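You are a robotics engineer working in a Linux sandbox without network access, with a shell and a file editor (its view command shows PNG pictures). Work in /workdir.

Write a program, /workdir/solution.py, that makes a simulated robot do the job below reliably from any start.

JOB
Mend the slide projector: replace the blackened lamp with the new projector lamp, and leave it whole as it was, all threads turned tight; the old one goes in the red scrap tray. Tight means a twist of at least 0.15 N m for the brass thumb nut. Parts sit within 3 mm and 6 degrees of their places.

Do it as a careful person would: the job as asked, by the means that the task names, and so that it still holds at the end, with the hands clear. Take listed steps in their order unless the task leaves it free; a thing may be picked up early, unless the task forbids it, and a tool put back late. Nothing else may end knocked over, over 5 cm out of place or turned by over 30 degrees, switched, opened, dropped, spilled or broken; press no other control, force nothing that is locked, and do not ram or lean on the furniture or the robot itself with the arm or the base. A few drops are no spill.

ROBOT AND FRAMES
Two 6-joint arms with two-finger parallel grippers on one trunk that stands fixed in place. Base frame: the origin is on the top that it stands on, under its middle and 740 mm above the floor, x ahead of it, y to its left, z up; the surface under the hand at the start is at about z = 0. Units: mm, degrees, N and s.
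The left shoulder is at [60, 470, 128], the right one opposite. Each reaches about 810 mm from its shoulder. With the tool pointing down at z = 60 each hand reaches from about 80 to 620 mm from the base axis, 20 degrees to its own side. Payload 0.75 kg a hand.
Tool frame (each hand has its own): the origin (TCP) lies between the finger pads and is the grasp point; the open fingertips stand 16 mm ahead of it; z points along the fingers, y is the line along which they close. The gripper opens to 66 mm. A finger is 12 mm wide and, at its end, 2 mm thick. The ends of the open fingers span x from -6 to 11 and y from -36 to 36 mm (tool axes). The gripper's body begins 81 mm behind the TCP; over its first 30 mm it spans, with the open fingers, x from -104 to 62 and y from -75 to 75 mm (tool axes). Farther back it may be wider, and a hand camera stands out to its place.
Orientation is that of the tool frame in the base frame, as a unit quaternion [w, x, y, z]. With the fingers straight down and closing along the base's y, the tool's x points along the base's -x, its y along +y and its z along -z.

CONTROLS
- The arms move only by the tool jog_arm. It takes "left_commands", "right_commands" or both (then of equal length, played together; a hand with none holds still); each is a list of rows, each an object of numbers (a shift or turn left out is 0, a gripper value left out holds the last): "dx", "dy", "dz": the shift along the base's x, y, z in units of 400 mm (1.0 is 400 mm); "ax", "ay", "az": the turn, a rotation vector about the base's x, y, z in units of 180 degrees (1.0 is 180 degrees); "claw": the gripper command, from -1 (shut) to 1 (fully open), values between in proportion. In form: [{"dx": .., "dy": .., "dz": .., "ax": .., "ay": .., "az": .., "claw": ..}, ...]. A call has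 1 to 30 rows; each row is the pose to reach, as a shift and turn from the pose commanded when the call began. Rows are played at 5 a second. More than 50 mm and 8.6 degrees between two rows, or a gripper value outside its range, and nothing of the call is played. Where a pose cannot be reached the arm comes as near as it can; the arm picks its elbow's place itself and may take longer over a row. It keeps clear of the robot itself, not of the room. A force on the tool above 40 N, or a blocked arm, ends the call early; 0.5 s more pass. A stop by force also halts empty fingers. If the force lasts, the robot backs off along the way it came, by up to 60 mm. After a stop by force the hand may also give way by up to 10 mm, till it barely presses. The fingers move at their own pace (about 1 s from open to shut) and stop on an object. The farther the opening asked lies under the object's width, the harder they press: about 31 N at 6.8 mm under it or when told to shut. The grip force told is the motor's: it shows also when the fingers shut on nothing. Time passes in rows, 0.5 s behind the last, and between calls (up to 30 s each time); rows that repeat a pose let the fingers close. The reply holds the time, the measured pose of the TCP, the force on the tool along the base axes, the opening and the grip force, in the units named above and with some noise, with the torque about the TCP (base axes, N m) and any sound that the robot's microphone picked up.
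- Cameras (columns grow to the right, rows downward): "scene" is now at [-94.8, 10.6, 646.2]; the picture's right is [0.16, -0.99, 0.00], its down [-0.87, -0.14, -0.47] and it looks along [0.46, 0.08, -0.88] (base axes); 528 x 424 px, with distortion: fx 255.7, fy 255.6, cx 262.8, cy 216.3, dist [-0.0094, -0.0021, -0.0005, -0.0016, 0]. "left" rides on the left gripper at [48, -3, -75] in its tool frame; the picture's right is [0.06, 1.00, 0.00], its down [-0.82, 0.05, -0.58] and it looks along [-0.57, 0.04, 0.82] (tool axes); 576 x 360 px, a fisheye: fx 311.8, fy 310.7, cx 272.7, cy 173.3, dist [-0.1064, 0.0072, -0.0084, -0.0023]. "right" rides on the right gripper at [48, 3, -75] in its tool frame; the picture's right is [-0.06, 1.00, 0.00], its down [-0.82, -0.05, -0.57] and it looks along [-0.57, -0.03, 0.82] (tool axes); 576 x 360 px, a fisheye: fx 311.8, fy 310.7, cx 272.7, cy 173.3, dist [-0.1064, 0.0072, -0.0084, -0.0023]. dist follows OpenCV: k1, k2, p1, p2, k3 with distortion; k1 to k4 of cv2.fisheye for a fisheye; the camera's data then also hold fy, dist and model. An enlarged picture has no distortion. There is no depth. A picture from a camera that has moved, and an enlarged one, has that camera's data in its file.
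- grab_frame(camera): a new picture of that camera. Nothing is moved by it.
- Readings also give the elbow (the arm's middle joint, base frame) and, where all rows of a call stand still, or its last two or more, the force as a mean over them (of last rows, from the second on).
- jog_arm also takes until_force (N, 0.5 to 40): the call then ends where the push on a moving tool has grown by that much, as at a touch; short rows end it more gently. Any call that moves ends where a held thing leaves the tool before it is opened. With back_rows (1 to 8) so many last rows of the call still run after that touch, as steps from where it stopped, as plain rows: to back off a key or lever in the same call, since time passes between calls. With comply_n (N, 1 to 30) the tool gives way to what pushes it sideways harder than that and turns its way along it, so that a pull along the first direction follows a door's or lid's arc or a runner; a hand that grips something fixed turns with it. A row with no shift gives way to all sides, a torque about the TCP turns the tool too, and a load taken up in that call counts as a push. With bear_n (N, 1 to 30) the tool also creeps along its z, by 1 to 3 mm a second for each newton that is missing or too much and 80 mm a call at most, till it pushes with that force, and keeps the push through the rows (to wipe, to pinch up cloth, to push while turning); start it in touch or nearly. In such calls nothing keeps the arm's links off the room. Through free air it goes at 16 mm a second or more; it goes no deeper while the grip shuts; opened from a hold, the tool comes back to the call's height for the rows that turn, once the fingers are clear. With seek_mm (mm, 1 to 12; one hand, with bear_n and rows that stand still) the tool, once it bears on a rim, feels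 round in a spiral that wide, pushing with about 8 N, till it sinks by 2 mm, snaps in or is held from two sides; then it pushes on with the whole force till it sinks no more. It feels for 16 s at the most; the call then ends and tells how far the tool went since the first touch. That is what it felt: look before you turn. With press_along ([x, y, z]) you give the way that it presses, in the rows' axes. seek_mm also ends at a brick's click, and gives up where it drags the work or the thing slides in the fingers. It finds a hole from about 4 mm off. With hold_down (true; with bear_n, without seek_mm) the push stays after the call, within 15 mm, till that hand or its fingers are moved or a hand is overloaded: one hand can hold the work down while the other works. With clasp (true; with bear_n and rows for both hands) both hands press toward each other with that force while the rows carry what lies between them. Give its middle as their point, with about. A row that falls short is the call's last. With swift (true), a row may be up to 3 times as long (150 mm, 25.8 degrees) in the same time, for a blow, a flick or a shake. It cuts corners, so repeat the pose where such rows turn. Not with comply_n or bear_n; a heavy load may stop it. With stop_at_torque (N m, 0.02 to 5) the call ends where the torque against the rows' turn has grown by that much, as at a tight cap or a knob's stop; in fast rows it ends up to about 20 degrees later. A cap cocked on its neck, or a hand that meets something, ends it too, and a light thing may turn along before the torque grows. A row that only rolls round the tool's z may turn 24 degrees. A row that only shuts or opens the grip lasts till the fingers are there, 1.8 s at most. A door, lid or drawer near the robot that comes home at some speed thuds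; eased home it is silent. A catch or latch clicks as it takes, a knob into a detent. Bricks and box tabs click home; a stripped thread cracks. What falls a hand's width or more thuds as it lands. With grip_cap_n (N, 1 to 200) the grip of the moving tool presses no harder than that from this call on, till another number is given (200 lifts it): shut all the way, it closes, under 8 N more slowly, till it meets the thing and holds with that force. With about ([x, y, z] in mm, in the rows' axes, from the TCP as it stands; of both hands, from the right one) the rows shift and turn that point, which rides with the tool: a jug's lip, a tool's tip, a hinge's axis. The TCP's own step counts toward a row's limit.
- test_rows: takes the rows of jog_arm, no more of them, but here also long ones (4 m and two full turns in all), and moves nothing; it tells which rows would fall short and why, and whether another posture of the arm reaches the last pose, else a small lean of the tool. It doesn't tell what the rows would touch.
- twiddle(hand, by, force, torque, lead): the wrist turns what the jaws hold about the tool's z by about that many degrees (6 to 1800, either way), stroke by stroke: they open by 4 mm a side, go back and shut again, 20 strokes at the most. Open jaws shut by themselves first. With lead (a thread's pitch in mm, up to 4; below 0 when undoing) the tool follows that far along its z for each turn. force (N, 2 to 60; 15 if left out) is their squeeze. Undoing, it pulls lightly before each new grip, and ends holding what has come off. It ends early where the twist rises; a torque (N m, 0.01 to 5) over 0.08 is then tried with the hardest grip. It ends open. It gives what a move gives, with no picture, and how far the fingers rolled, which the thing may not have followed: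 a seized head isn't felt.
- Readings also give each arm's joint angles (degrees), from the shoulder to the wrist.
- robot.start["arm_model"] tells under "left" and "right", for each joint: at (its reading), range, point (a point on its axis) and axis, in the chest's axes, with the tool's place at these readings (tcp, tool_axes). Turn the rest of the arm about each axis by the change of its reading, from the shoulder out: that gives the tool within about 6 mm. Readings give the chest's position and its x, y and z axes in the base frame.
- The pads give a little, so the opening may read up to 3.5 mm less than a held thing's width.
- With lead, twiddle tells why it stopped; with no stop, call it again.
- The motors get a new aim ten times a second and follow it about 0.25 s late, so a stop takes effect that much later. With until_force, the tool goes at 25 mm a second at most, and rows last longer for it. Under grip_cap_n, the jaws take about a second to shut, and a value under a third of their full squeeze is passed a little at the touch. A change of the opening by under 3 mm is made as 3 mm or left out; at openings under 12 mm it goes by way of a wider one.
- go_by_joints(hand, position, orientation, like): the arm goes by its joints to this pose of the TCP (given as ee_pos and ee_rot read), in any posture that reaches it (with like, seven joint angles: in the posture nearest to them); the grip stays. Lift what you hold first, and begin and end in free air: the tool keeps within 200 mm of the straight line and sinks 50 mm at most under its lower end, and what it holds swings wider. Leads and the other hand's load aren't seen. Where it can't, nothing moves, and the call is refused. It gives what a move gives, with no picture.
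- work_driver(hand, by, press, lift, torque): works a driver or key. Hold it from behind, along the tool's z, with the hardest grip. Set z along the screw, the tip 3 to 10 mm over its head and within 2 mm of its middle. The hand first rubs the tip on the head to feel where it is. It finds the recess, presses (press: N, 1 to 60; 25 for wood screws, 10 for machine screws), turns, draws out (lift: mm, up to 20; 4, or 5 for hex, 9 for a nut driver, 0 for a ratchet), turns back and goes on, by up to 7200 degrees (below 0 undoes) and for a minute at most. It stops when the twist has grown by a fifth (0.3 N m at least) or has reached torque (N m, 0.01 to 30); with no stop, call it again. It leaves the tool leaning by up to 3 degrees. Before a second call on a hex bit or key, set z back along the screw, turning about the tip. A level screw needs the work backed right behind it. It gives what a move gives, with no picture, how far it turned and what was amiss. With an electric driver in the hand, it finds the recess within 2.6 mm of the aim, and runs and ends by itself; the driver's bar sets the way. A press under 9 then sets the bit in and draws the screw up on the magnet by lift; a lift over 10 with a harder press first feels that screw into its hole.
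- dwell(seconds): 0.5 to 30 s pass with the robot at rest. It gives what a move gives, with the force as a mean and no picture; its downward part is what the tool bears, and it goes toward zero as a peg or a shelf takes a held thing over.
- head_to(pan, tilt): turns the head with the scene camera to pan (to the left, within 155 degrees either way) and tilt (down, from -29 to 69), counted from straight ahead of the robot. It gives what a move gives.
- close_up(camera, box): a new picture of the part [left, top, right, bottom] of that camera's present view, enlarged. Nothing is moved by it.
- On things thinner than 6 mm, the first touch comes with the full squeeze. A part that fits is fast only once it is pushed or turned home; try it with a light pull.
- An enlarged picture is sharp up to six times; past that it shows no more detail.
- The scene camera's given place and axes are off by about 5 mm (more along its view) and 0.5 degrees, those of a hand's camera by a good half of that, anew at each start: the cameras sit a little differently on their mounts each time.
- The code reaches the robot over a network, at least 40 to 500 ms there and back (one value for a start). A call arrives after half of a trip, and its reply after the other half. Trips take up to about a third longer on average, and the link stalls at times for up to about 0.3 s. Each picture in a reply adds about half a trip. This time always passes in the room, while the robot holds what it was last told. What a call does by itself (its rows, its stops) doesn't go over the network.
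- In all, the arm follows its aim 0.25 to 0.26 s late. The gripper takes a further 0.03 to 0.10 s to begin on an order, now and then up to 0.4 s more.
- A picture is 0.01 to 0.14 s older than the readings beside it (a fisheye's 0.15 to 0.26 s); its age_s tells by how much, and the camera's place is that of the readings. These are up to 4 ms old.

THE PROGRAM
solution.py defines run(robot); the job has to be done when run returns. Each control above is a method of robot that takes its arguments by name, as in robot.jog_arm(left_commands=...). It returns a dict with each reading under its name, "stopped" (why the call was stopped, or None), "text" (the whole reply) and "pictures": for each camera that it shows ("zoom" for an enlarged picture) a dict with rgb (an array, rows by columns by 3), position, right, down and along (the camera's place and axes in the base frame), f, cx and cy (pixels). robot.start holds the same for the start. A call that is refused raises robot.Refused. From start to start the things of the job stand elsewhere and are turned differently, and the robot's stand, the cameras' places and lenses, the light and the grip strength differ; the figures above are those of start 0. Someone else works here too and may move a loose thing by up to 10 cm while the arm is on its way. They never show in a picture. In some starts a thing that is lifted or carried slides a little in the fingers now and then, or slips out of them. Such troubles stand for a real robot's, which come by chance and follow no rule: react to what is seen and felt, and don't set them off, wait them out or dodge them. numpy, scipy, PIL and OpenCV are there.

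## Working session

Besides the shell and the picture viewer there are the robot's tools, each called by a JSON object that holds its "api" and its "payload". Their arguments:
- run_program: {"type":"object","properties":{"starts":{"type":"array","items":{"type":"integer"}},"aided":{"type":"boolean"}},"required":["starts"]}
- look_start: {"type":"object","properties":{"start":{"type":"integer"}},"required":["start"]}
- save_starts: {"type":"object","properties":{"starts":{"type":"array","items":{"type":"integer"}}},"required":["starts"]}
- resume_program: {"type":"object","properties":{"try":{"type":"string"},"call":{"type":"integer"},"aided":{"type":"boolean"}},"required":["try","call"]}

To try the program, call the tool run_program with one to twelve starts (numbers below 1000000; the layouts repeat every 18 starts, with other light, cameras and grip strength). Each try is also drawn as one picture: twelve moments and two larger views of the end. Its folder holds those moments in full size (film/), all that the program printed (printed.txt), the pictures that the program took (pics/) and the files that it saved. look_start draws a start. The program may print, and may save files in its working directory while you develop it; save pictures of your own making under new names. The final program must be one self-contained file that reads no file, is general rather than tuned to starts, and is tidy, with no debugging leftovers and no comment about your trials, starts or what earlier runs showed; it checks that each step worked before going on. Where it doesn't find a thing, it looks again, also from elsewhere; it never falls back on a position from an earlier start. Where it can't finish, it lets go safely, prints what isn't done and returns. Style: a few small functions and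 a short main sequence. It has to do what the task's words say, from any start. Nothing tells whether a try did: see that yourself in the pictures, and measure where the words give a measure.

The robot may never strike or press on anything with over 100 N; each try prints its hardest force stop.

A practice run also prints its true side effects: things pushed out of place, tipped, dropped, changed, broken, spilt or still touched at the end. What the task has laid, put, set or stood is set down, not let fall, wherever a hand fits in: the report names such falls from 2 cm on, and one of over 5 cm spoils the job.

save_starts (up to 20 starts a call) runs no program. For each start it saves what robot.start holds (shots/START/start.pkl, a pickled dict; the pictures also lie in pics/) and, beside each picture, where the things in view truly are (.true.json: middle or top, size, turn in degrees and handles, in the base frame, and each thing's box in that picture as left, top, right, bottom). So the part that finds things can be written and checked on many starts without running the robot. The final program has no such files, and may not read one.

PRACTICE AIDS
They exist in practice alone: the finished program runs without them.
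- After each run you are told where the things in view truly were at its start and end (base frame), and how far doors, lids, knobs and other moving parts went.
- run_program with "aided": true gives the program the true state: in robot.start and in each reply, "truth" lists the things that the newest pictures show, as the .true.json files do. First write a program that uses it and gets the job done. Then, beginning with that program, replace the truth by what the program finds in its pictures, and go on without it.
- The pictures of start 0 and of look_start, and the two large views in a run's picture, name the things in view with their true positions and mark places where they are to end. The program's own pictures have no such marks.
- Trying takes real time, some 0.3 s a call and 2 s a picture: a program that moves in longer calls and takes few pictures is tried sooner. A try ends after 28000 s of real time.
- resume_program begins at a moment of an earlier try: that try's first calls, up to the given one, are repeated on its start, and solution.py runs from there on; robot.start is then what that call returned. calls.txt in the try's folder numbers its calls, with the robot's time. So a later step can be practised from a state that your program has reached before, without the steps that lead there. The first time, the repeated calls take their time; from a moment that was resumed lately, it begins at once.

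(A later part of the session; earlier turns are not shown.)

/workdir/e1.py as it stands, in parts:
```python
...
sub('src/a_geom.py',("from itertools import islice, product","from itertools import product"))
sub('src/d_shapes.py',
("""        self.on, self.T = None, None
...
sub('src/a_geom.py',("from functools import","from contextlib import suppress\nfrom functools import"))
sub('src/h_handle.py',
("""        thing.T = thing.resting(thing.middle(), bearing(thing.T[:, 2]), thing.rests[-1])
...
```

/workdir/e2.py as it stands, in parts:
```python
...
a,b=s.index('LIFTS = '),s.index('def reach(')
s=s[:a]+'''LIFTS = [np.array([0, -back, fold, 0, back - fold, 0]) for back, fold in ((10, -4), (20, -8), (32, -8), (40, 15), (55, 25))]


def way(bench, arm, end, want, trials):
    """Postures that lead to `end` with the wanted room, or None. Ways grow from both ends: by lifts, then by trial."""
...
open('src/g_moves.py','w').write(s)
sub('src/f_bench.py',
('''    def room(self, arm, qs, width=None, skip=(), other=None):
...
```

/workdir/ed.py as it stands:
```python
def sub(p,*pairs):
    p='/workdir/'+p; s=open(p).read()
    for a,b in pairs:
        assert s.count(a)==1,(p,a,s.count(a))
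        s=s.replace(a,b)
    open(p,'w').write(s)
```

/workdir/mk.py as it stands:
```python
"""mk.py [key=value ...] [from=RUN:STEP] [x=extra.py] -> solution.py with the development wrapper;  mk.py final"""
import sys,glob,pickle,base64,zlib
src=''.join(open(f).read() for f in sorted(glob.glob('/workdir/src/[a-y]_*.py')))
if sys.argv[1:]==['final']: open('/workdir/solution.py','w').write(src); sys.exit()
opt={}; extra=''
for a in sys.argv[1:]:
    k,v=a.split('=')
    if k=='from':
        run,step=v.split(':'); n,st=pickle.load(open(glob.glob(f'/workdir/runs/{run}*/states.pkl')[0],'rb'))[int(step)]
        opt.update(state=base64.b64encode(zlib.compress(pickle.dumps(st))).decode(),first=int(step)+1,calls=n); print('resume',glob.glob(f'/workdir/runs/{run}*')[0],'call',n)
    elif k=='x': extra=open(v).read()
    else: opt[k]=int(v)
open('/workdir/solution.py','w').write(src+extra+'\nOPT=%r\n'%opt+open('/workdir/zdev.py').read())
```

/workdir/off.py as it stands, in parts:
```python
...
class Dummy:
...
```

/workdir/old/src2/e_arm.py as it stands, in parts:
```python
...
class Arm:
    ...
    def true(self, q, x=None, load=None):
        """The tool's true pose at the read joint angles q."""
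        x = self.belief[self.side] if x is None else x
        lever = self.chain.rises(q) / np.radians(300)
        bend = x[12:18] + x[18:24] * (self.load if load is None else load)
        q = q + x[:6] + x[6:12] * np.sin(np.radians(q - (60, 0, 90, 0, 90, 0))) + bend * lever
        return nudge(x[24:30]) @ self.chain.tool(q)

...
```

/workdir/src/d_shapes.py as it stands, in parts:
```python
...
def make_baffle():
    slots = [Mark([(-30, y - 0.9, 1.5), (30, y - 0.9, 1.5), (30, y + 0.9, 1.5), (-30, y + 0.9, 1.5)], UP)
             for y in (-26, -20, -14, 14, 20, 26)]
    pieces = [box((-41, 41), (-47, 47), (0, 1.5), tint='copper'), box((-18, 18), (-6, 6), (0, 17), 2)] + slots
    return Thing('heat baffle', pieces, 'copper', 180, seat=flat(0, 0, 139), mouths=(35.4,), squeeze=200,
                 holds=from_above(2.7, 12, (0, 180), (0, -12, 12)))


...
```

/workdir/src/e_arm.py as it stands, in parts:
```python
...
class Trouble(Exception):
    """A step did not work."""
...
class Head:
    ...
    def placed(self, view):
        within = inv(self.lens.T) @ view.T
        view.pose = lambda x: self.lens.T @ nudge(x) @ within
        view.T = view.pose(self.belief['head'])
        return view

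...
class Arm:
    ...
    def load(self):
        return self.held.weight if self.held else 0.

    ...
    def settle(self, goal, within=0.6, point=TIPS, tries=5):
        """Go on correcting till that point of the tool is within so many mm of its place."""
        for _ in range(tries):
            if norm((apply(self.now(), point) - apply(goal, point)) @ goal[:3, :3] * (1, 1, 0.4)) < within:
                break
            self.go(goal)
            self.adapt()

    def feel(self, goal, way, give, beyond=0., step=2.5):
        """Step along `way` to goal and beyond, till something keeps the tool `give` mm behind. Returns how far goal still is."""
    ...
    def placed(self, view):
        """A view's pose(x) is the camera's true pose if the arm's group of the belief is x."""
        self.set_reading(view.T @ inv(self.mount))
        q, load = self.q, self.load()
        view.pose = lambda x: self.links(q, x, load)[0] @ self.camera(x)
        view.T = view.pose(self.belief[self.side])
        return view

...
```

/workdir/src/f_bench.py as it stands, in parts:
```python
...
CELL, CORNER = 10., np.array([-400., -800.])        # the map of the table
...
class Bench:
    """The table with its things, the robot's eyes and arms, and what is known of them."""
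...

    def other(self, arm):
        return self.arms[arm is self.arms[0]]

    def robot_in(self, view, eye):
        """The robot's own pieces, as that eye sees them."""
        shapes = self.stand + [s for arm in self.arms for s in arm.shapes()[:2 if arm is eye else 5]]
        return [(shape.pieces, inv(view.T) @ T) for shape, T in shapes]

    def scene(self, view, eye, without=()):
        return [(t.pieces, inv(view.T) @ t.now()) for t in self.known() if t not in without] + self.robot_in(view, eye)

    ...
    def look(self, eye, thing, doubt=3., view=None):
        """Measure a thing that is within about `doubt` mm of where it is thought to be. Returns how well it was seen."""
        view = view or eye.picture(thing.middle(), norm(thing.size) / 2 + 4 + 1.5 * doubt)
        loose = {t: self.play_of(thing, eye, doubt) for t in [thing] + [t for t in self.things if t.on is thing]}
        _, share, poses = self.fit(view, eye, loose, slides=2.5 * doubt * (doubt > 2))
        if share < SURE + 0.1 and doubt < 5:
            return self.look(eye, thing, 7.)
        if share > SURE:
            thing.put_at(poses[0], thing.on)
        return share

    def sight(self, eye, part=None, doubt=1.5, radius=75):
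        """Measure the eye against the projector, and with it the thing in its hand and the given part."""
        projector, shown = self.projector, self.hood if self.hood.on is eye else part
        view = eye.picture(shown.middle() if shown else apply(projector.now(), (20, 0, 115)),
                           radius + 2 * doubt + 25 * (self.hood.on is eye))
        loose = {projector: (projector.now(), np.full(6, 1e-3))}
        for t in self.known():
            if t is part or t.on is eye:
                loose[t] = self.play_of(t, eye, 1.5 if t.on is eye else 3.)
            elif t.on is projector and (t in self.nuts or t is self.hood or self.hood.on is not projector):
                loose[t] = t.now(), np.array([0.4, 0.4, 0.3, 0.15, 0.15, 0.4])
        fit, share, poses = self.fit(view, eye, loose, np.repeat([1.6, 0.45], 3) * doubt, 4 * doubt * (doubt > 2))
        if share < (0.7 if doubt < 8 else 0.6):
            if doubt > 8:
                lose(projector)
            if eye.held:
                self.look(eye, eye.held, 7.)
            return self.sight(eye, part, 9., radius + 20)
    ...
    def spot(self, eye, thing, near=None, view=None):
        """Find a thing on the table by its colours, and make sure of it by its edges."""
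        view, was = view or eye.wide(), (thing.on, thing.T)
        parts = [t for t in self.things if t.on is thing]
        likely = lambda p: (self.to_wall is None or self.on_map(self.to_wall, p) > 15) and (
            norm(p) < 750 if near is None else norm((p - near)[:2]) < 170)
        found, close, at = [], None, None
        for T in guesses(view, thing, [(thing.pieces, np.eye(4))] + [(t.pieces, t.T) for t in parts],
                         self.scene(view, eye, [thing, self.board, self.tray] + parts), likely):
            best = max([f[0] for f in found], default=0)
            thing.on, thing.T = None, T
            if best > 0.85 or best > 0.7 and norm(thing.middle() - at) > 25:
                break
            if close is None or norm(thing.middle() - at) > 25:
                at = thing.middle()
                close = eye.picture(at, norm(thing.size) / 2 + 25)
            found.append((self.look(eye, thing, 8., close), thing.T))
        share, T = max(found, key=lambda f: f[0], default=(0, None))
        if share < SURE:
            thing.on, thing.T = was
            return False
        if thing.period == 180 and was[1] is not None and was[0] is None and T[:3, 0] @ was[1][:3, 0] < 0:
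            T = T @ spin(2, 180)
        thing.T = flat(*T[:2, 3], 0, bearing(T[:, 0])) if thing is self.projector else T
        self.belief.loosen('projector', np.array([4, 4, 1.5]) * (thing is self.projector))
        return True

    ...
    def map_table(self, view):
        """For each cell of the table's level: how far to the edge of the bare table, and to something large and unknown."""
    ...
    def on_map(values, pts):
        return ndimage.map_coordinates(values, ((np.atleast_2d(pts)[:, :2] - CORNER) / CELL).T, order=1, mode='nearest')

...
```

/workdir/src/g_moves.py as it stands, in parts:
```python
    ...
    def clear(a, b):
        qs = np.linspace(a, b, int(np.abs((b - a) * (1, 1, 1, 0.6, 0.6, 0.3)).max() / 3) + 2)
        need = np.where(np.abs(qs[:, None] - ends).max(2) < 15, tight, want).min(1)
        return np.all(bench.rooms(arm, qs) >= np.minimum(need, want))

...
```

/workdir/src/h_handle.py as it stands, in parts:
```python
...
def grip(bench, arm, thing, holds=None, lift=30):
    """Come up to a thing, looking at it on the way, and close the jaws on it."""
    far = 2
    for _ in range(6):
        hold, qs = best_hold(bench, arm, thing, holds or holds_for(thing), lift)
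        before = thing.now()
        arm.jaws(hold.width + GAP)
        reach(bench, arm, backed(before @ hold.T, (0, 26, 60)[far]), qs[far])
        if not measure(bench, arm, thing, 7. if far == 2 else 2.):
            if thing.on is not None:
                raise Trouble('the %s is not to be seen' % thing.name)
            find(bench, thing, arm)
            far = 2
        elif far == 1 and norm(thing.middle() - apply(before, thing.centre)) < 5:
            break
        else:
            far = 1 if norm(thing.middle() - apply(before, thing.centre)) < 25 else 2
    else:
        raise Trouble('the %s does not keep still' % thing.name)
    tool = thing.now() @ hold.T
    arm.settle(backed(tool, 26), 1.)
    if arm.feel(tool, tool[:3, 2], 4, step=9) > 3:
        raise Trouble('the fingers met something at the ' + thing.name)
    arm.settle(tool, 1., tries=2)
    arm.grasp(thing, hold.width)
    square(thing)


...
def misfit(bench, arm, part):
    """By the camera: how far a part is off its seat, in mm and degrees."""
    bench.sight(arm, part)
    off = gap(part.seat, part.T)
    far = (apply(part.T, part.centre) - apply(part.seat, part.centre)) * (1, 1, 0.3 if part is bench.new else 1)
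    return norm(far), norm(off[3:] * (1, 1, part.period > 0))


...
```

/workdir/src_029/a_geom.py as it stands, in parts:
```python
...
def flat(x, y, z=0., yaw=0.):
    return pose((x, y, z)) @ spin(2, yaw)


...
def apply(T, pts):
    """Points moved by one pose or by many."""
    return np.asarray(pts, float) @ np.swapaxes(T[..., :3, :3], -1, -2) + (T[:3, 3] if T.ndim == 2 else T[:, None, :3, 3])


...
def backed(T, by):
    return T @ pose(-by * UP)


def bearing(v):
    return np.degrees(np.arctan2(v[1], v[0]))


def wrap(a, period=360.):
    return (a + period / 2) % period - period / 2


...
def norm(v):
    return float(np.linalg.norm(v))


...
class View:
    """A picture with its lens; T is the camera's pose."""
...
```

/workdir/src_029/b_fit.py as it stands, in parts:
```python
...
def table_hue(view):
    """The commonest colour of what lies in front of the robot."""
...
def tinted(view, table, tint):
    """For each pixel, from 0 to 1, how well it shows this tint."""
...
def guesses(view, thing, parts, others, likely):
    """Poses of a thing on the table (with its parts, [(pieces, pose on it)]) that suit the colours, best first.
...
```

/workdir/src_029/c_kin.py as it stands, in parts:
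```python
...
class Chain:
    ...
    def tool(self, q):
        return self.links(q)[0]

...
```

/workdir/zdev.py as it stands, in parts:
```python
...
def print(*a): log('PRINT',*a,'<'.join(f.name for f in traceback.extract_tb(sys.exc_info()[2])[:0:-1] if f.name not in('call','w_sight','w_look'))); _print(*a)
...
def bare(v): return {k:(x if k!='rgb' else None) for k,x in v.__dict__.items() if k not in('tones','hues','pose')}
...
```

View /workdir/pics/a.png

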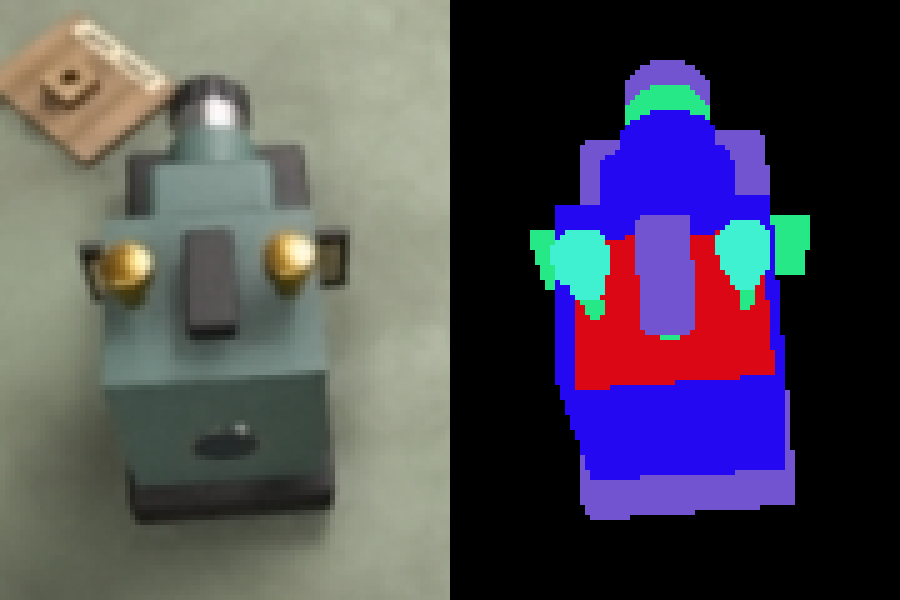

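```bash
cd /workdir && cp -r src src_034 && python3 - <<'E'
from ed import sub
sub('src/f_bench.py',
("""    def other(self, arm):
        return self.arms[arm is self.arms[0]]
""","""    def other(self, arm):
        return self.arms[arm is self.arms[0]]

    def shown_on(self, thing):
        \"\"\"The parts on a thing, but for those under the hood.\"\"\"
        return [t for t in self.things if t.on is thing and (self.hood.on is not thing or t in (self.hood, *self.nuts))]
"""),
("for t in [thing] + [t for t in self.things if t.on is thing]}","for t in [thing] + self.shown_on(thing)}"),
("elif t.on is projector and (t in self.nuts or t is self.hood or self.hood.on is not projector):","elif t in self.shown_on(projector):"),
("""        parts = [t for t in self.things if t.on is thing]
        likely""","""        parts = [t for t in self.things if t.on is thing]
        drawn = [(thing.pieces, np.eye(4))] + [(t.pieces, t.T) for t in self.shown_on(thing)]
        likely"""),
("""        for T in guesses(view, thing, [(thing.pieces, np.eye(4))] + [(t.pieces, t.T) for t in parts],
                         self.scene(view, eye, [thing, self.board, self.tray] + parts), likely):""",
"""        for T in guesses(view, thing, drawn, self.scene(view, eye, [thing, self.board, self.tray] + parts), likely):"""))
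sub('src/d_shapes.py',("mouths=(35.4,), squeeze=200","mouths=(35.4, 23), squeeze=200"))
sub('src/h_handle.py',
("""    if arm.feel(tool, tool[:3, 2], 4, step=9) > 3:
        raise Trouble('the fingers met something at the ' + thing.name)
    arm.settle(tool, 1., tries=2)
""","""    short = arm.feel(tool, tool[:3, 2], 4, step=9)
    if short > 7:
        raise Trouble('the fingers met something at the ' + thing.name)
    arm.settle(backed(tool, (short + 1) * (short > 2)), 1., tries=2)
"""),
("* (1, 1, 0.3 if part is bench.new else 1)","* (0.6, 0.6, 0.3 if part is bench.new else 1)"))
E
cat > t13.py <<'E'
from off import *
import builtins
_slide=slide; C=[]
def slide(d,m):
    r=_slide(d,m); C.append(r[0]); return r
for f in sorted(glob.glob('runs/03[4]_start*/start.pkl'))+sorted(glob.glob('shots/*/start.pkl')):
    st=pickle.load(open(f,'rb')); b=Bench(Dummy(st)); v=b.head.placed(View(st['pictures']['scene']))
    thing=b.projector; C.clear()
    g=guesses(v,thing,[(thing.pieces,np.eye(4))]+[(t.pieces,t.T) for t in b.shown_on(thing)],b.scene(v,b.head,b.things),lambda p:norm(p)<750)
    print(f.split('/')[1][-4:],round(float(max(C)),2),len(g),end=' | ')
E
python3 t13.py
```

```text
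Traceback (most recent call last):
  File "/workdir/t13.py", line 10, in <module>
    print(f.split('/')[1][-4:],round(float(max(C)),2),len(g),end=' | ')
                                           ~~~^^^
ValueError: max() iterable argument is empty
```

```bash
cd /workdir && sed -i 's/^for f in sorted(glob.glob(.runs.03.4/import dev; dev.slide=slide\n&/' t13.py && python3 t13.py
```

```text
1006 0.67 2 | 1007 0.67 4 | 1008 0.62 4 | 1009 0.71 3 | 2000 0.67 4 | 3009 0.67 4 | 4004 0.37 4 | 5011 0.77 4 | 6001 0.75 4 | 7008 0.75 4 | 8002 0.63 4 | 9011 0.39 4 | 0 0.68 4 | 1 0.76 4 | 10 0.61 4 | 11 0.49 4 | 12 0.96 4 | 13 0.4 4 | 14 0.42 4 | 15 0.75 4 | 16 0.61 2 | 17 0.67 4 | 2 0.64 4 | 3 0.68 4 | 4 0.57 4 | 5 0.71 4 | 6 0.78 4 | 7 0.72 4 | 8 0.38 4 | 9 0.55 4 | 
```

{"api": "save_starts", "payload": {"starts": [100000,100001,100002,100003,100004,100005,100006,100007,100008,100009,100010,100011,100012,100013,100014,100015,100016,100017,100018,100019]}}

```text
shots/100000: start.pkl, pics/000_scene.true.json, pics/000_right.true.json, pics/000_left.true.json
shots/100001: start.pkl, pics/000_scene.true.json, pics/000_right.true.json, pics/000_left.true.json
shots/100002: start.pkl, pics/000_scene.true.json, pics/000_right.true.json, pics/000_left.true.json
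shots/100003: start.pkl, pics/000_scene.true.json, pics/000_right.true.json, pics/000_left.true.json
shots/100004: start.pkl, pics/000_scene.true.json, pics/000_right.true.json, pics/000_left.true.json
shots/100005: start.pkl, pics/000_scene.true.json, pics/000_right.true.json, pics/000_left.true.json
shots/100006: start.pkl, pics/000_scene.true.json, pics/000_right.true.json, pics/000_left.true.json
shots/100007: start.pkl, pics/000_scene.true.json, pics/000_right.true.json, pics/000_left.true.json
shots/100008: start.pkl, pics/000_scene.true.json, pics/000_right.true.json, pics/000_left.true.json
shots/100009: start.pkl, pics/000_scene.true.json, pics/000_right.true.json, pics/000_left.true.json
shots/100010: start.pkl, pics/000_scene.true.json, pics/000_right.true.json, pics/000_left.true.json
shots/100011: start.pkl, pics/000_scene.true.json, pics/000_right.true.json, pics/000_left.true.json
shots/100012: start.pkl, pics/000_scene.true.json, pics/000_right.true.json, pics/000_left.true.json
shots/100013: start.pkl, pics/000_scene.true.json, pics/000_right.true.json, pics/000_left.true.json
shots/100014: start.pkl, pics/000_scene.true.json, pics/000_right.true.json, pics/000_left.true.json
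shots/100015: start.pkl, pics/000_scene.true.json, pics/000_right.true.json, pics/000_left.true.json
shots/100016: start.pkl, pics/000_scene.true.json, pics/000_right.true.json, pics/000_left.true.json
shots/100017: start.pkl, pics/000_scene.true.json, pics/000_right.true.json, pics/000_left.true.json
shots/100018: start.pkl, pics/000_scene.true.json, pics/000_right.true.json, pics/000_left.true.json
shots/100019: start.pkl, pics/000_scene.true.json, pics/000_right.true.json, pics/000_left.true.json
```

{"api": "save_starts", "payload": {"starts": [100020,100021,100022,100023,100024,100025,100026,100027,100028,100029,100030,100031,100032,100033,100034,100035,100036,100037,100038,100039]}}

```text
shots/100020: start.pkl, pics/000_scene.true.json, pics/000_right.true.json, pics/000_left.true.json
shots/100021: start.pkl, pics/000_scene.true.json, pics/000_right.true.json, pics/000_left.true.json
shots/100022: start.pkl, pics/000_scene.true.json, pics/000_right.true.json, pics/000_left.true.json
shots/100023: start.pkl, pics/000_scene.true.json, pics/000_right.true.json, pics/000_left.true.json
shots/100024: start.pkl, pics/000_scene.true.json, pics/000_right.true.json, pics/000_left.true.json
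shots/100025: start.pkl, pics/000_scene.true.json, pics/000_right.true.json, pics/000_left.true.json
shots/100026: start.pkl, pics/000_scene.true.json, pics/000_right.true.json, pics/000_left.true.json
shots/100027: start.pkl, pics/000_scene.true.json, pics/000_right.true.json, pics/000_left.true.json
shots/100028: start.pkl, pics/000_scene.true.json, pics/000_right.true.json, pics/000_left.true.json
shots/100029: start.pkl, pics/000_scene.true.json, pics/000_right.true.json, pics/000_left.true.json
shots/100030: start.pkl, pics/000_scene.true.json, pics/000_right.true.json, pics/000_left.true.json
shots/100031: start.pkl, pics/000_scene.true.json, pics/000_right.true.json, pics/000_left.true.json
shots/100032: start.pkl, pics/000_scene.true.json, pics/000_right.true.json, pics/000_left.true.json
shots/100033: start.pkl, pics/000_scene.true.json, pics/000_right.true.json, pics/000_left.true.json
shots/100034: start.pkl, pics/000_scene.true.json, pics/000_right.true.json, pics/000_left.true.json
shots/100035: start.pkl, pics/000_scene.true.json, pics/000_right.true.json, pics/000_left.true.json
shots/100036: start.pkl, pics/000_scene.true.json, pics/000_right.true.json, pics/000_left.true.json
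shots/100037: start.pkl, pics/000_scene.true.json, pics/000_right.true.json, pics/000_left.true.json
shots/100038: start.pkl, pics/000_scene.true.json, pics/000_right.true.json, pics/000_left.true.json
shots/100039: start.pkl, pics/000_scene.true.json, pics/000_right.true.json, pics/000_left.true.json
```

{"api": "save_starts", "payload": {"starts": [100040,100041,100042,100043,100044,100045,100046,100047,100048,100049,100050,100051,100052,100053,100054,100055,100056,100057,100058,100059]}}

```text
shots/100040: start.pkl, pics/000_scene.true.json, pics/000_right.true.json, pics/000_left.true.json
shots/100041: start.pkl, pics/000_scene.true.json, pics/000_right.true.json, pics/000_left.true.json
shots/100042: start.pkl, pics/000_scene.true.json, pics/000_right.true.json, pics/000_left.true.json
shots/100043: start.pkl, pics/000_scene.true.json, pics/000_right.true.json, pics/000_left.true.json
shots/100044: start.pkl, pics/000_scene.true.json, pics/000_right.true.json, pics/000_left.true.json
shots/100045: start.pkl, pics/000_scene.true.json, pics/000_right.true.json, pics/000_left.true.json
shots/100046: start.pkl, pics/000_scene.true.json, pics/000_right.true.json, pics/000_left.true.json
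shots/100047: start.pkl, pics/000_scene.true.json, pics/000_right.true.json, pics/000_left.true.json
shots/100048: start.pkl, pics/000_scene.true.json, pics/000_right.true.json, pics/000_left.true.json
shots/100049: start.pkl, pics/000_scene.true.json, pics/000_right.true.json, pics/000_left.true.json
shots/100050: start.pkl, pics/000_scene.true.json, pics/000_right.true.json, pics/000_left.true.json
shots/100051: start.pkl, pics/000_scene.true.json, pics/000_right.true.json, pics/000_left.true.json
shots/100052: start.pkl, pics/000_scene.true.json, pics/000_right.true.json, pics/000_left.true.json
shots/100053: start.pkl, pics/000_scene.true.json, pics/000_right.true.json, pics/000_left.true.json
shots/100054: start.pkl, pics/000_scene.true.json, pics/000_right.true.json, pics/000_left.true.json
shots/100055: start.pkl, pics/000_scene.true.json, pics/000_right.true.json, pics/000_left.true.json
shots/100056: start.pkl, pics/000_scene.true.json, pics/000_right.true.json, pics/000_left.true.json
shots/100057: start.pkl, pics/000_scene.true.json, pics/000_right.true.json, pics/000_left.true.json
shots/100058: start.pkl, pics/000_scene.true.json, pics/000_right.true.json, pics/000_left.true.json
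shots/100059: start.pkl, pics/000_scene.true.json, pics/000_right.true.json, pics/000_left.true.json
```

```bash
cd /workdir && python3 -c "
import json
for x in json.load(open('shots/100000/pics/000_scene.true.json')): print(x)" | cut -c1-260
```

```text
time_s
things
```

```bash
cd /workdir && python3 -c "
import json
for x in json.load(open('shots/100000/pics/000_scene.true.json'))['things']: print(x)" | cut -c1-260
```

```text
{'name': 'slide projector', 'centre': [189.0, -67.0, 87.0], 'size': [250.0, 150.0, 174.0], 'yaw': 69.0, 'tilt': 0, 'foot_top_z': [0.0, 174.0], 'box': [235, 162, 325, 234]}
{'name': 'lamp hood', 'centre': [166.0, -128.0, 107.0], 'size': [94.0, 106.0, 145.0], 'yaw': 69.0, 'tilt': 0, 'foot_top_z': [34.0, 179.0], 'box': [284, 159, 341, 228]}
{'name': 'new projector lamp', 'centre': [203.0, 292.0, 24.0], 'size': [32.0, 32.0, 87.0], 'yaw': 88.0, 'tilt': 90, 'foot_top_z': [2.0, 46.0], 'box': [150, 184, 165, 214]}
{'name': 'brass thumb nut', 'centre': [202.0, -142.0, 178.0], 'size': [24.0, 24.0, 32.0], 'yaw': 69.0, 'tilt': 0, 'foot_top_z': [162.0, 194.0], 'box': [317, 157, 329, 172]}
{'name': 'brass thumb nut', 'centre': [131.0, -115.0, 178.0], 'size': [24.0, 24.0, 32.0], 'yaw': 69.0, 'tilt': 0, 'foot_top_z': [162.0, 194.0], 'box': [307, 186, 320, 200]}
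{'name': 'scrap', 'top': [224.0, -307.0, 4.0], 'size': [124.0, 94.0], 'yaw': 59.0}
{'name': 'red scrap tray', 'centre': [224.0, -307.0, 15.0], 'size': [130.0, 100.0, 30.0], 'yaw': 59.0, 'tilt': 0, 'foot_top_z': [0.0, 30.0], 'box': [336, 166, 392, 214]}
{'name': 'spare lamp parts board', 'centre': [202.0, 247.0, 11.0], 'size': [110.0, 90.0, 21.0], 'yaw': 107.0, 'tilt': 0, 'foot_top_z': [0.0, 21.0], 'box': [153, 184, 198, 221]}
```

```bash
cd /workdir && cat > t14.py <<'E'
from off import *
from multiprocessing import Pool
def one(n):
    st=pickle.load(open(f'shots/{n}/start.pkl','rb')); b=Bench(Dummy(st)); v=b.head.placed(View(st['pictures']['scene']))
    tr={x['name']:x for x in json.load(open(f'shots/{n}/pics/000_scene.true.json'))['things']}
    out=[]
    for thing,name in((b.projector,'slide projector'),(b.tray,'red scrap tray'),(b.board,'spare lamp parts board'),(b.new,'new projector lamp')):
        if name not in tr: out.append('-'); continue
        t=tr[name]; parts=[x for x in b.things if x.on is thing]
        likely=lambda p:(b.to_wall is None or b.on_map(b.to_wall,p)>15) and norm(p)<750
        g=guesses(v,thing,[(thing.pieces,np.eye(4))]+[(x.pieces,x.T) for x in b.shown_on(thing)],b.scene(v,b.head,[thing,b.board,b.tray]+parts),likely)
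        def ok(T):
            d=norm((apply(T,thing.centre)-t['centre'])[:2])
            a=0 if thing is b.new else abs(wrap(bearing(T[:,0])-t['yaw'],thing.period))
            return d<22 and a<20
        r=[i for i,T in enumerate(g) if ok(T)]
        out.append(r[0] if r else 'X')
        if thing is b.projector:
            h=tr['lamp hood']['centre']; thing.T=flat(h[0],h[1],0,t['yaw']); b.map_table(v)
        elif r: thing.T=g[r[0]]
    b.map_table(v)
    cells=np.moveaxis(np.mgrid[:120,:160],0,-1)*CELL+CORNER; near=(np.abs(cells[...,1])<600)&(cells[...,0]>-100)&(cells[...,0]<500)
    return n%18,n,out,int((b.bare[near]>20).sum()),int((b.to_wall[near]==0).sum())
ns=sorted(int(x) for x in os.listdir('shots'))
with Pool(4) as p: R=sorted(p.map(one,ns))
for k in range(18): print(k,' | '.join(f"{n} {''.join(map(str,o))} {a} {w}" for l,n,o,a,w in R if l==k))
E
nproc; OMP_NUM_THREADS=1 python3 t14.py
```

```text
2
0 0 0010 3418 255 | 100008 0010 3430 407 | 100026 0010 3433 396 | 100044 0010 3414 344
1 1 0010 3358 244 | 100009 0010 3429 265 | 100027 0010 3223 441 | 100045 0010 3361 250
2 2 0010 2851 369 | 100010 0010 2924 205 | 100028 0010 2855 274 | 100046 0010 3034 419
3 3 0010 2460 1150 | 100011 0010 2701 1155 | 100029 0010 2871 1090 | 100047 0010 2849 1163
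4 4 0-01 3130 1120 | 100012 0-00 3151 1078 | 100030 0-0X 3131 1155 | 100048 0-0X 3160 1290
5 5 0010 2994 733 | 100013 0010 3061 640 | 100031 0010 3100 637 | 100049 0010 3128 463
6 6 0010 3197 412 | 100014 0010 3250 327 | 100032 0010 3189 517 | 100050 0010 3092 584
7 7 0010 2942 784 | 100015 0010 3045 748 | 100033 0010 3094 561 | 100051 0010 2931 779
8 8 0000 2572 1427 | 100016 0000 2535 1297 | 100034 0000 2545 1495 | 100052 0000 2426 1393
9 9 0-20 2991 1382 | 100017 0-20 2983 1459 | 100035 X-00 3005 1482 | 100053 0-00 2972 1425
10 10 0000 3501 266 | 100000 0000 3534 251 | 100018 0000 3657 109 | 100036 0000 3527 281 | 100054 0000 3496 269
11 11 0-00 2708 1509 | 100001 0-00 2648 1637 | 100019 0-00 2647 1522 | 100037 0-00 2686 1543 | 100055 0-00 2658 1597
12 12 0000 3021 632 | 100002 0000 3049 639 | 100020 0000 2818 832 | 100038 0000 3093 644 | 100056 0000 3092 514
13 13 0-00 2911 1477 | 100003 0-00 2980 1384 | 100021 0-00 2980 1410 | 100039 0-00 2963 1407 | 100057 0-00 3033 1319
14 14 0-00 2935 1407 | 100004 0-00 2934 1425 | 100022 0-00 2935 1425 | 100040 0-00 2919 1443 | 100058 0-00 3007 1352
15 15 0010 3203 587 | 100005 0010 3149 491 | 100023 0010 3087 647 | 100041 0010 3227 434 | 100059 0010 3049 577
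16 16 0010 2786 907 | 100006 0-10 2803 1251 | 100024 0030 2844 1048 | 100042 0-10 2902 981
17 17 0010 3134 494 | 100007 0010 3311 285 | 100025 0010 3197 330 | 100043 0010 3274 284
```

```bash
cd /workdir && python3 - <<'E'
import json,cv2,numpy as np
ims=[]
for n in (100030,100048,100035,100006):
    print(n,[(x['name'],x.get('centre'),x.get('yaw')) for x in json.load(open(f'shots/{n}/pics/000_scene.true.json'))['things'] if 'nut' not in x['name']])
    ims.append(cv2.imread(f'shots/{n}/pics/000_scene.png'))
cv2.imwrite('pics/a.png',np.vstack([np.hstack(ims[:2]),np.hstack(ims[2:4])]))
E
```

```text
100030 [('slide projector', [184.0, 91.0, 87.0], 38.0), ('lamp hood', [132.0, 50.0, 107.0], 38.0), ('new projector lamp', [353.0, 182.0, 24.0], 56.0), ('scrap', None, 49.0), ('spare lamp parts board', [352.0, 226.0, 11.0], 33.0)]
100048 [('slide projector', [184.0, 91.0, 87.0], 38.0), ('lamp hood', [132.0, 50.0, 107.0], 38.0), ('new projector lamp', [353.0, 182.0, 24.0], 56.0), ('scrap', None, 49.0), ('spare lamp parts board', [352.0, 226.0, 11.0], 33.0)]
100035 [('slide projector', [215.0, 179.0, 87.0], 9.0), ('lamp hood', [150.0, 168.0, 107.0], 9.0), ('new projector lamp', [489.0, 305.0, 24.0], -119.0), ('scrap', None, 26.0), ('spare lamp parts board', [483.0, 269.0, 11.0], 55.0)]
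100006 [('slide projector', [199.0, -66.0, 87.0], -49.0), ('lamp hood', [155.0, -16.0, 107.0], -49.0), ('new projector lamp', [103.0, -280.0, 24.0], -77.0), ('scrap', None, -85.0), ('projector leaflet', [389.0, 338.0, 133.0], -93.0), ('spare lamp parts board', [111.0, -311.0, 11.0], -114.0), ('typewriter 1 key', [385.0, 822.0, 78.0], None)]
```

View /workdir/pics/a.png

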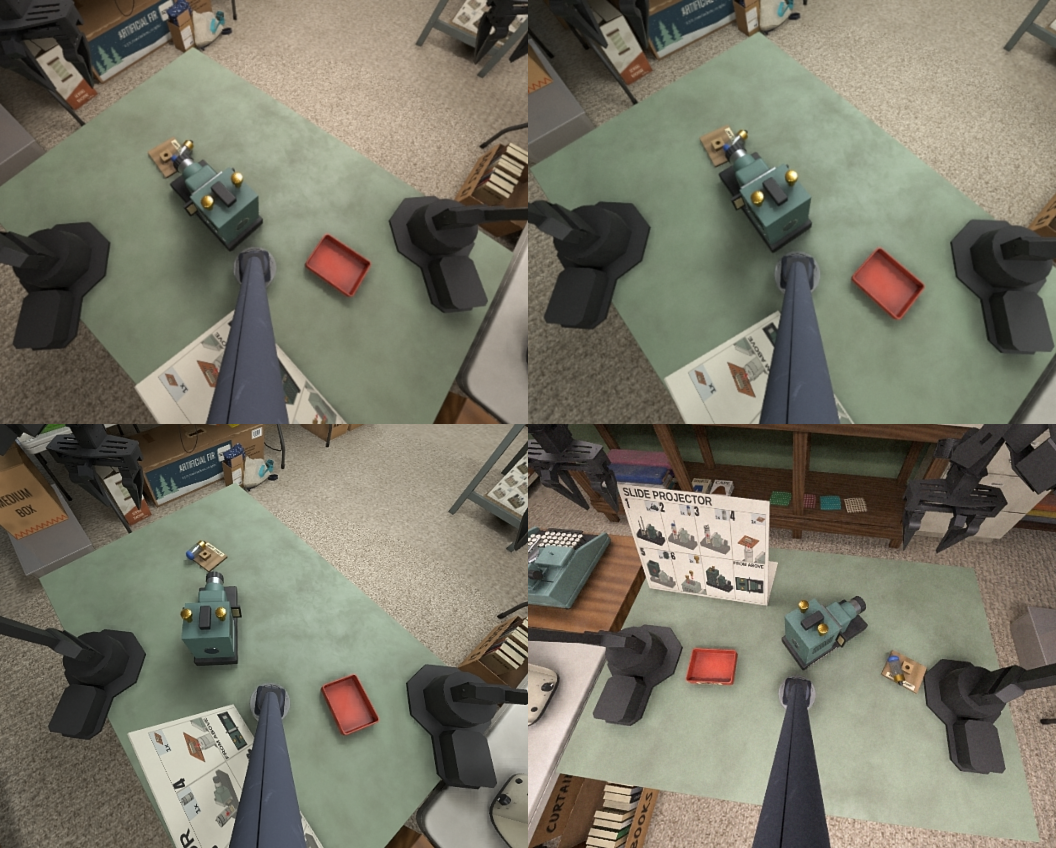

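```bash
cd /workdir && cat > t13.py <<'E'
from off import *
import dev
_slide=slide; C=[]
def slide(d,m):
    r=_slide(d,m); C.append(r[0]); return r
dev.slide=slide
for n in (100035,9,100017):
    st=pickle.load(open(f'shots/{n}/start.pkl','rb')); b=Bench(Dummy(st)); v=b.head.placed(View(st['pictures']['scene']))
    thing=b.projector; C.clear()
    g=guesses(v,thing,[(thing.pieces,np.eye(4))]+[(t.pieces,t.T) for t in b.shown_on(thing)],b.scene(v,b.head,b.things),lambda p:norm(p)<750)
    print(np.round(C[:30],2)); print([(apply(T,thing.centre).round(0),round(bearing(T[:,0]))) for T in g])
    if n==100035:
        table=table_hue(v); print(table)
        cv2.imwrite('pics/a.png',cv2.resize(np.hstack([v.rgb[100:260,150:270,::-1]]+[cv2.cvtColor(np.uint8(255*tinted(v,table,k)**.5),cv2.COLOR_GRAY2BGR)[100:260,150:270] for k in('teal','dark','brass')]),None,fx=3,fy=3))
E
python3 t13.py
```

```text
[ 0.35  0.58  0.35  0.21  0.08 -0.01 -0.07 -0.06 -0.04  0.01  0.06  0.14  0.19  0.18  0.17  0.2   0.2   0.11  0.08  0.01 -0.03 -0.08 -0.07 -0.04 -0.01 -0.01  0.02  0.   -0.02  0.09]
[(array([235., 189.,  87.]), 12), (array([101., 175.,  87.]), 180), (array([136., 206.,  87.]), 144), (array([191., 212.,  87.]), -156)]
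[-0.09 -0.13  5.09]
[ 0.34  0.55  0.36  0.21  0.11  0.02 -0.05 -0.05 -0.03  0.01  0.07  0.16  0.22  0.22  0.2   0.25  0.23  0.12  0.09  0.02 -0.04 -0.08 -0.04  0.01  0.02  0.02  0.04 -0.03  0.02  0.11]
[(array([224., 183.,  87.]), 12), (array([ 90., 172.,  87.]), 180), (array([125., 198.,  87.]), 144), (array([ 92., 256.,  87.]), -72)]
[ 0.34  0.57  0.36  0.2   0.08  0.   -0.07 -0.06 -0.03 -0.    0.06  0.15  0.19  0.18  0.17  0.21  0.21  0.12  0.08  0.01 -0.03 -0.08 -0.06 -0.02  0.02  0.01  0.04  0.01 -0.02  0.09]
[(array([228., 190.,  87.]), 12), (array([ 96., 179.,  87.]), 180), (array([130., 209.,  87.]), 144), (array([201., 189.,  87.]), -156)]
```

View /workdir/pics/a.png

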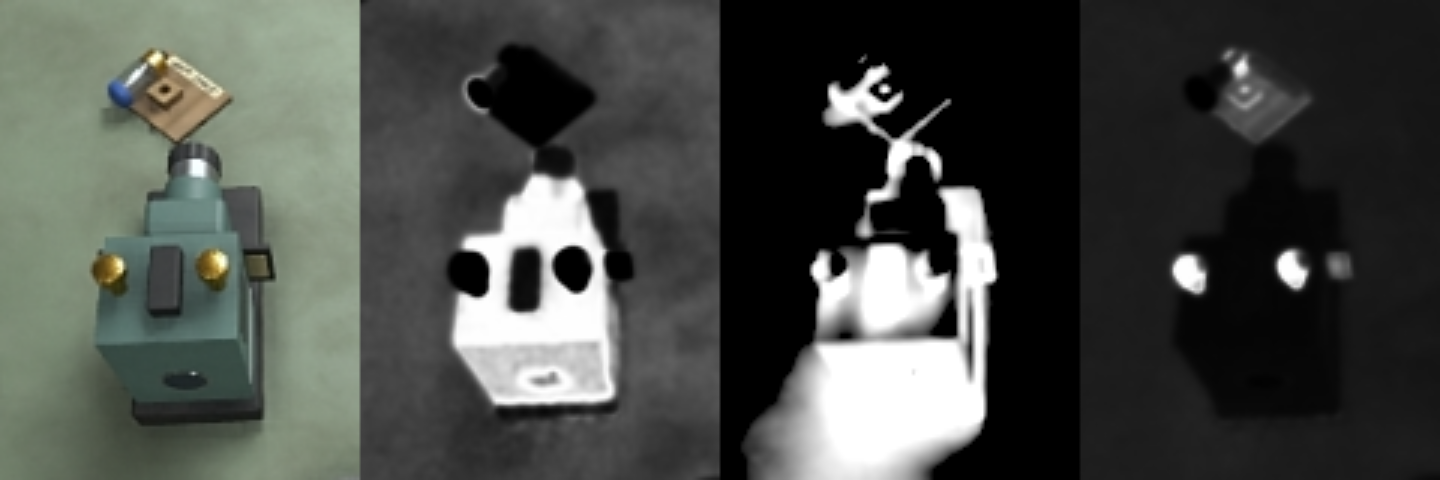

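```bash
cd /workdir && python3 mk.py raw=1 tries=5 && cat sum.sh
```

```text
#!/bin/bash
# sum.sh RUN : one-screen summary of each start
for d in /workdir/runs/$1*; do python3 - $d <<'PY'
import sys,re
d=sys.argv[1]; L=open(d+'/log.txt').read().split('\n'); step=0; out=[]; tw=[]; last={}; worst=0
for l in L:
    if l.startswith('====='): step=l.split()[2]
    if l.startswith('PRINT') and 'Done.' not in l: out.append(f'  s{step} '+l[6:170])
    if l.startswith('TIGHTEN'): tw.append(f'{step}:{float(l.split()[1]):.2f}')
    if l.startswith('MISFIT'): worst=max(worst,float(re.search(r'\[ *([0-9.]+)',l).group(1)))
    if 'jaws<grasp' in l: last={}
    m=re.search(r'-> (.*?) \[.*inhand \[([^\]]*)\]',l)
    if m:
        v=[float(x) for x in m.group(2).split()]
        if m.group(1) in last and abs(v[2]-last[m.group(1)][2])>2.5: out.append(f'  s{step} slide {m.group(1)} {last[m.group(1)][2]} -> {v[2]}')
        last[m.group(1)]=v
    if l.startswith('END'): end=l
print(d.split('/')[-1],end,'misfit',worst,'twists',' '.join(tw),'refused',sum(l.startswith('REFUSED') for l in L)); print(*out,sep='\n') if out else 0
PY
done
```

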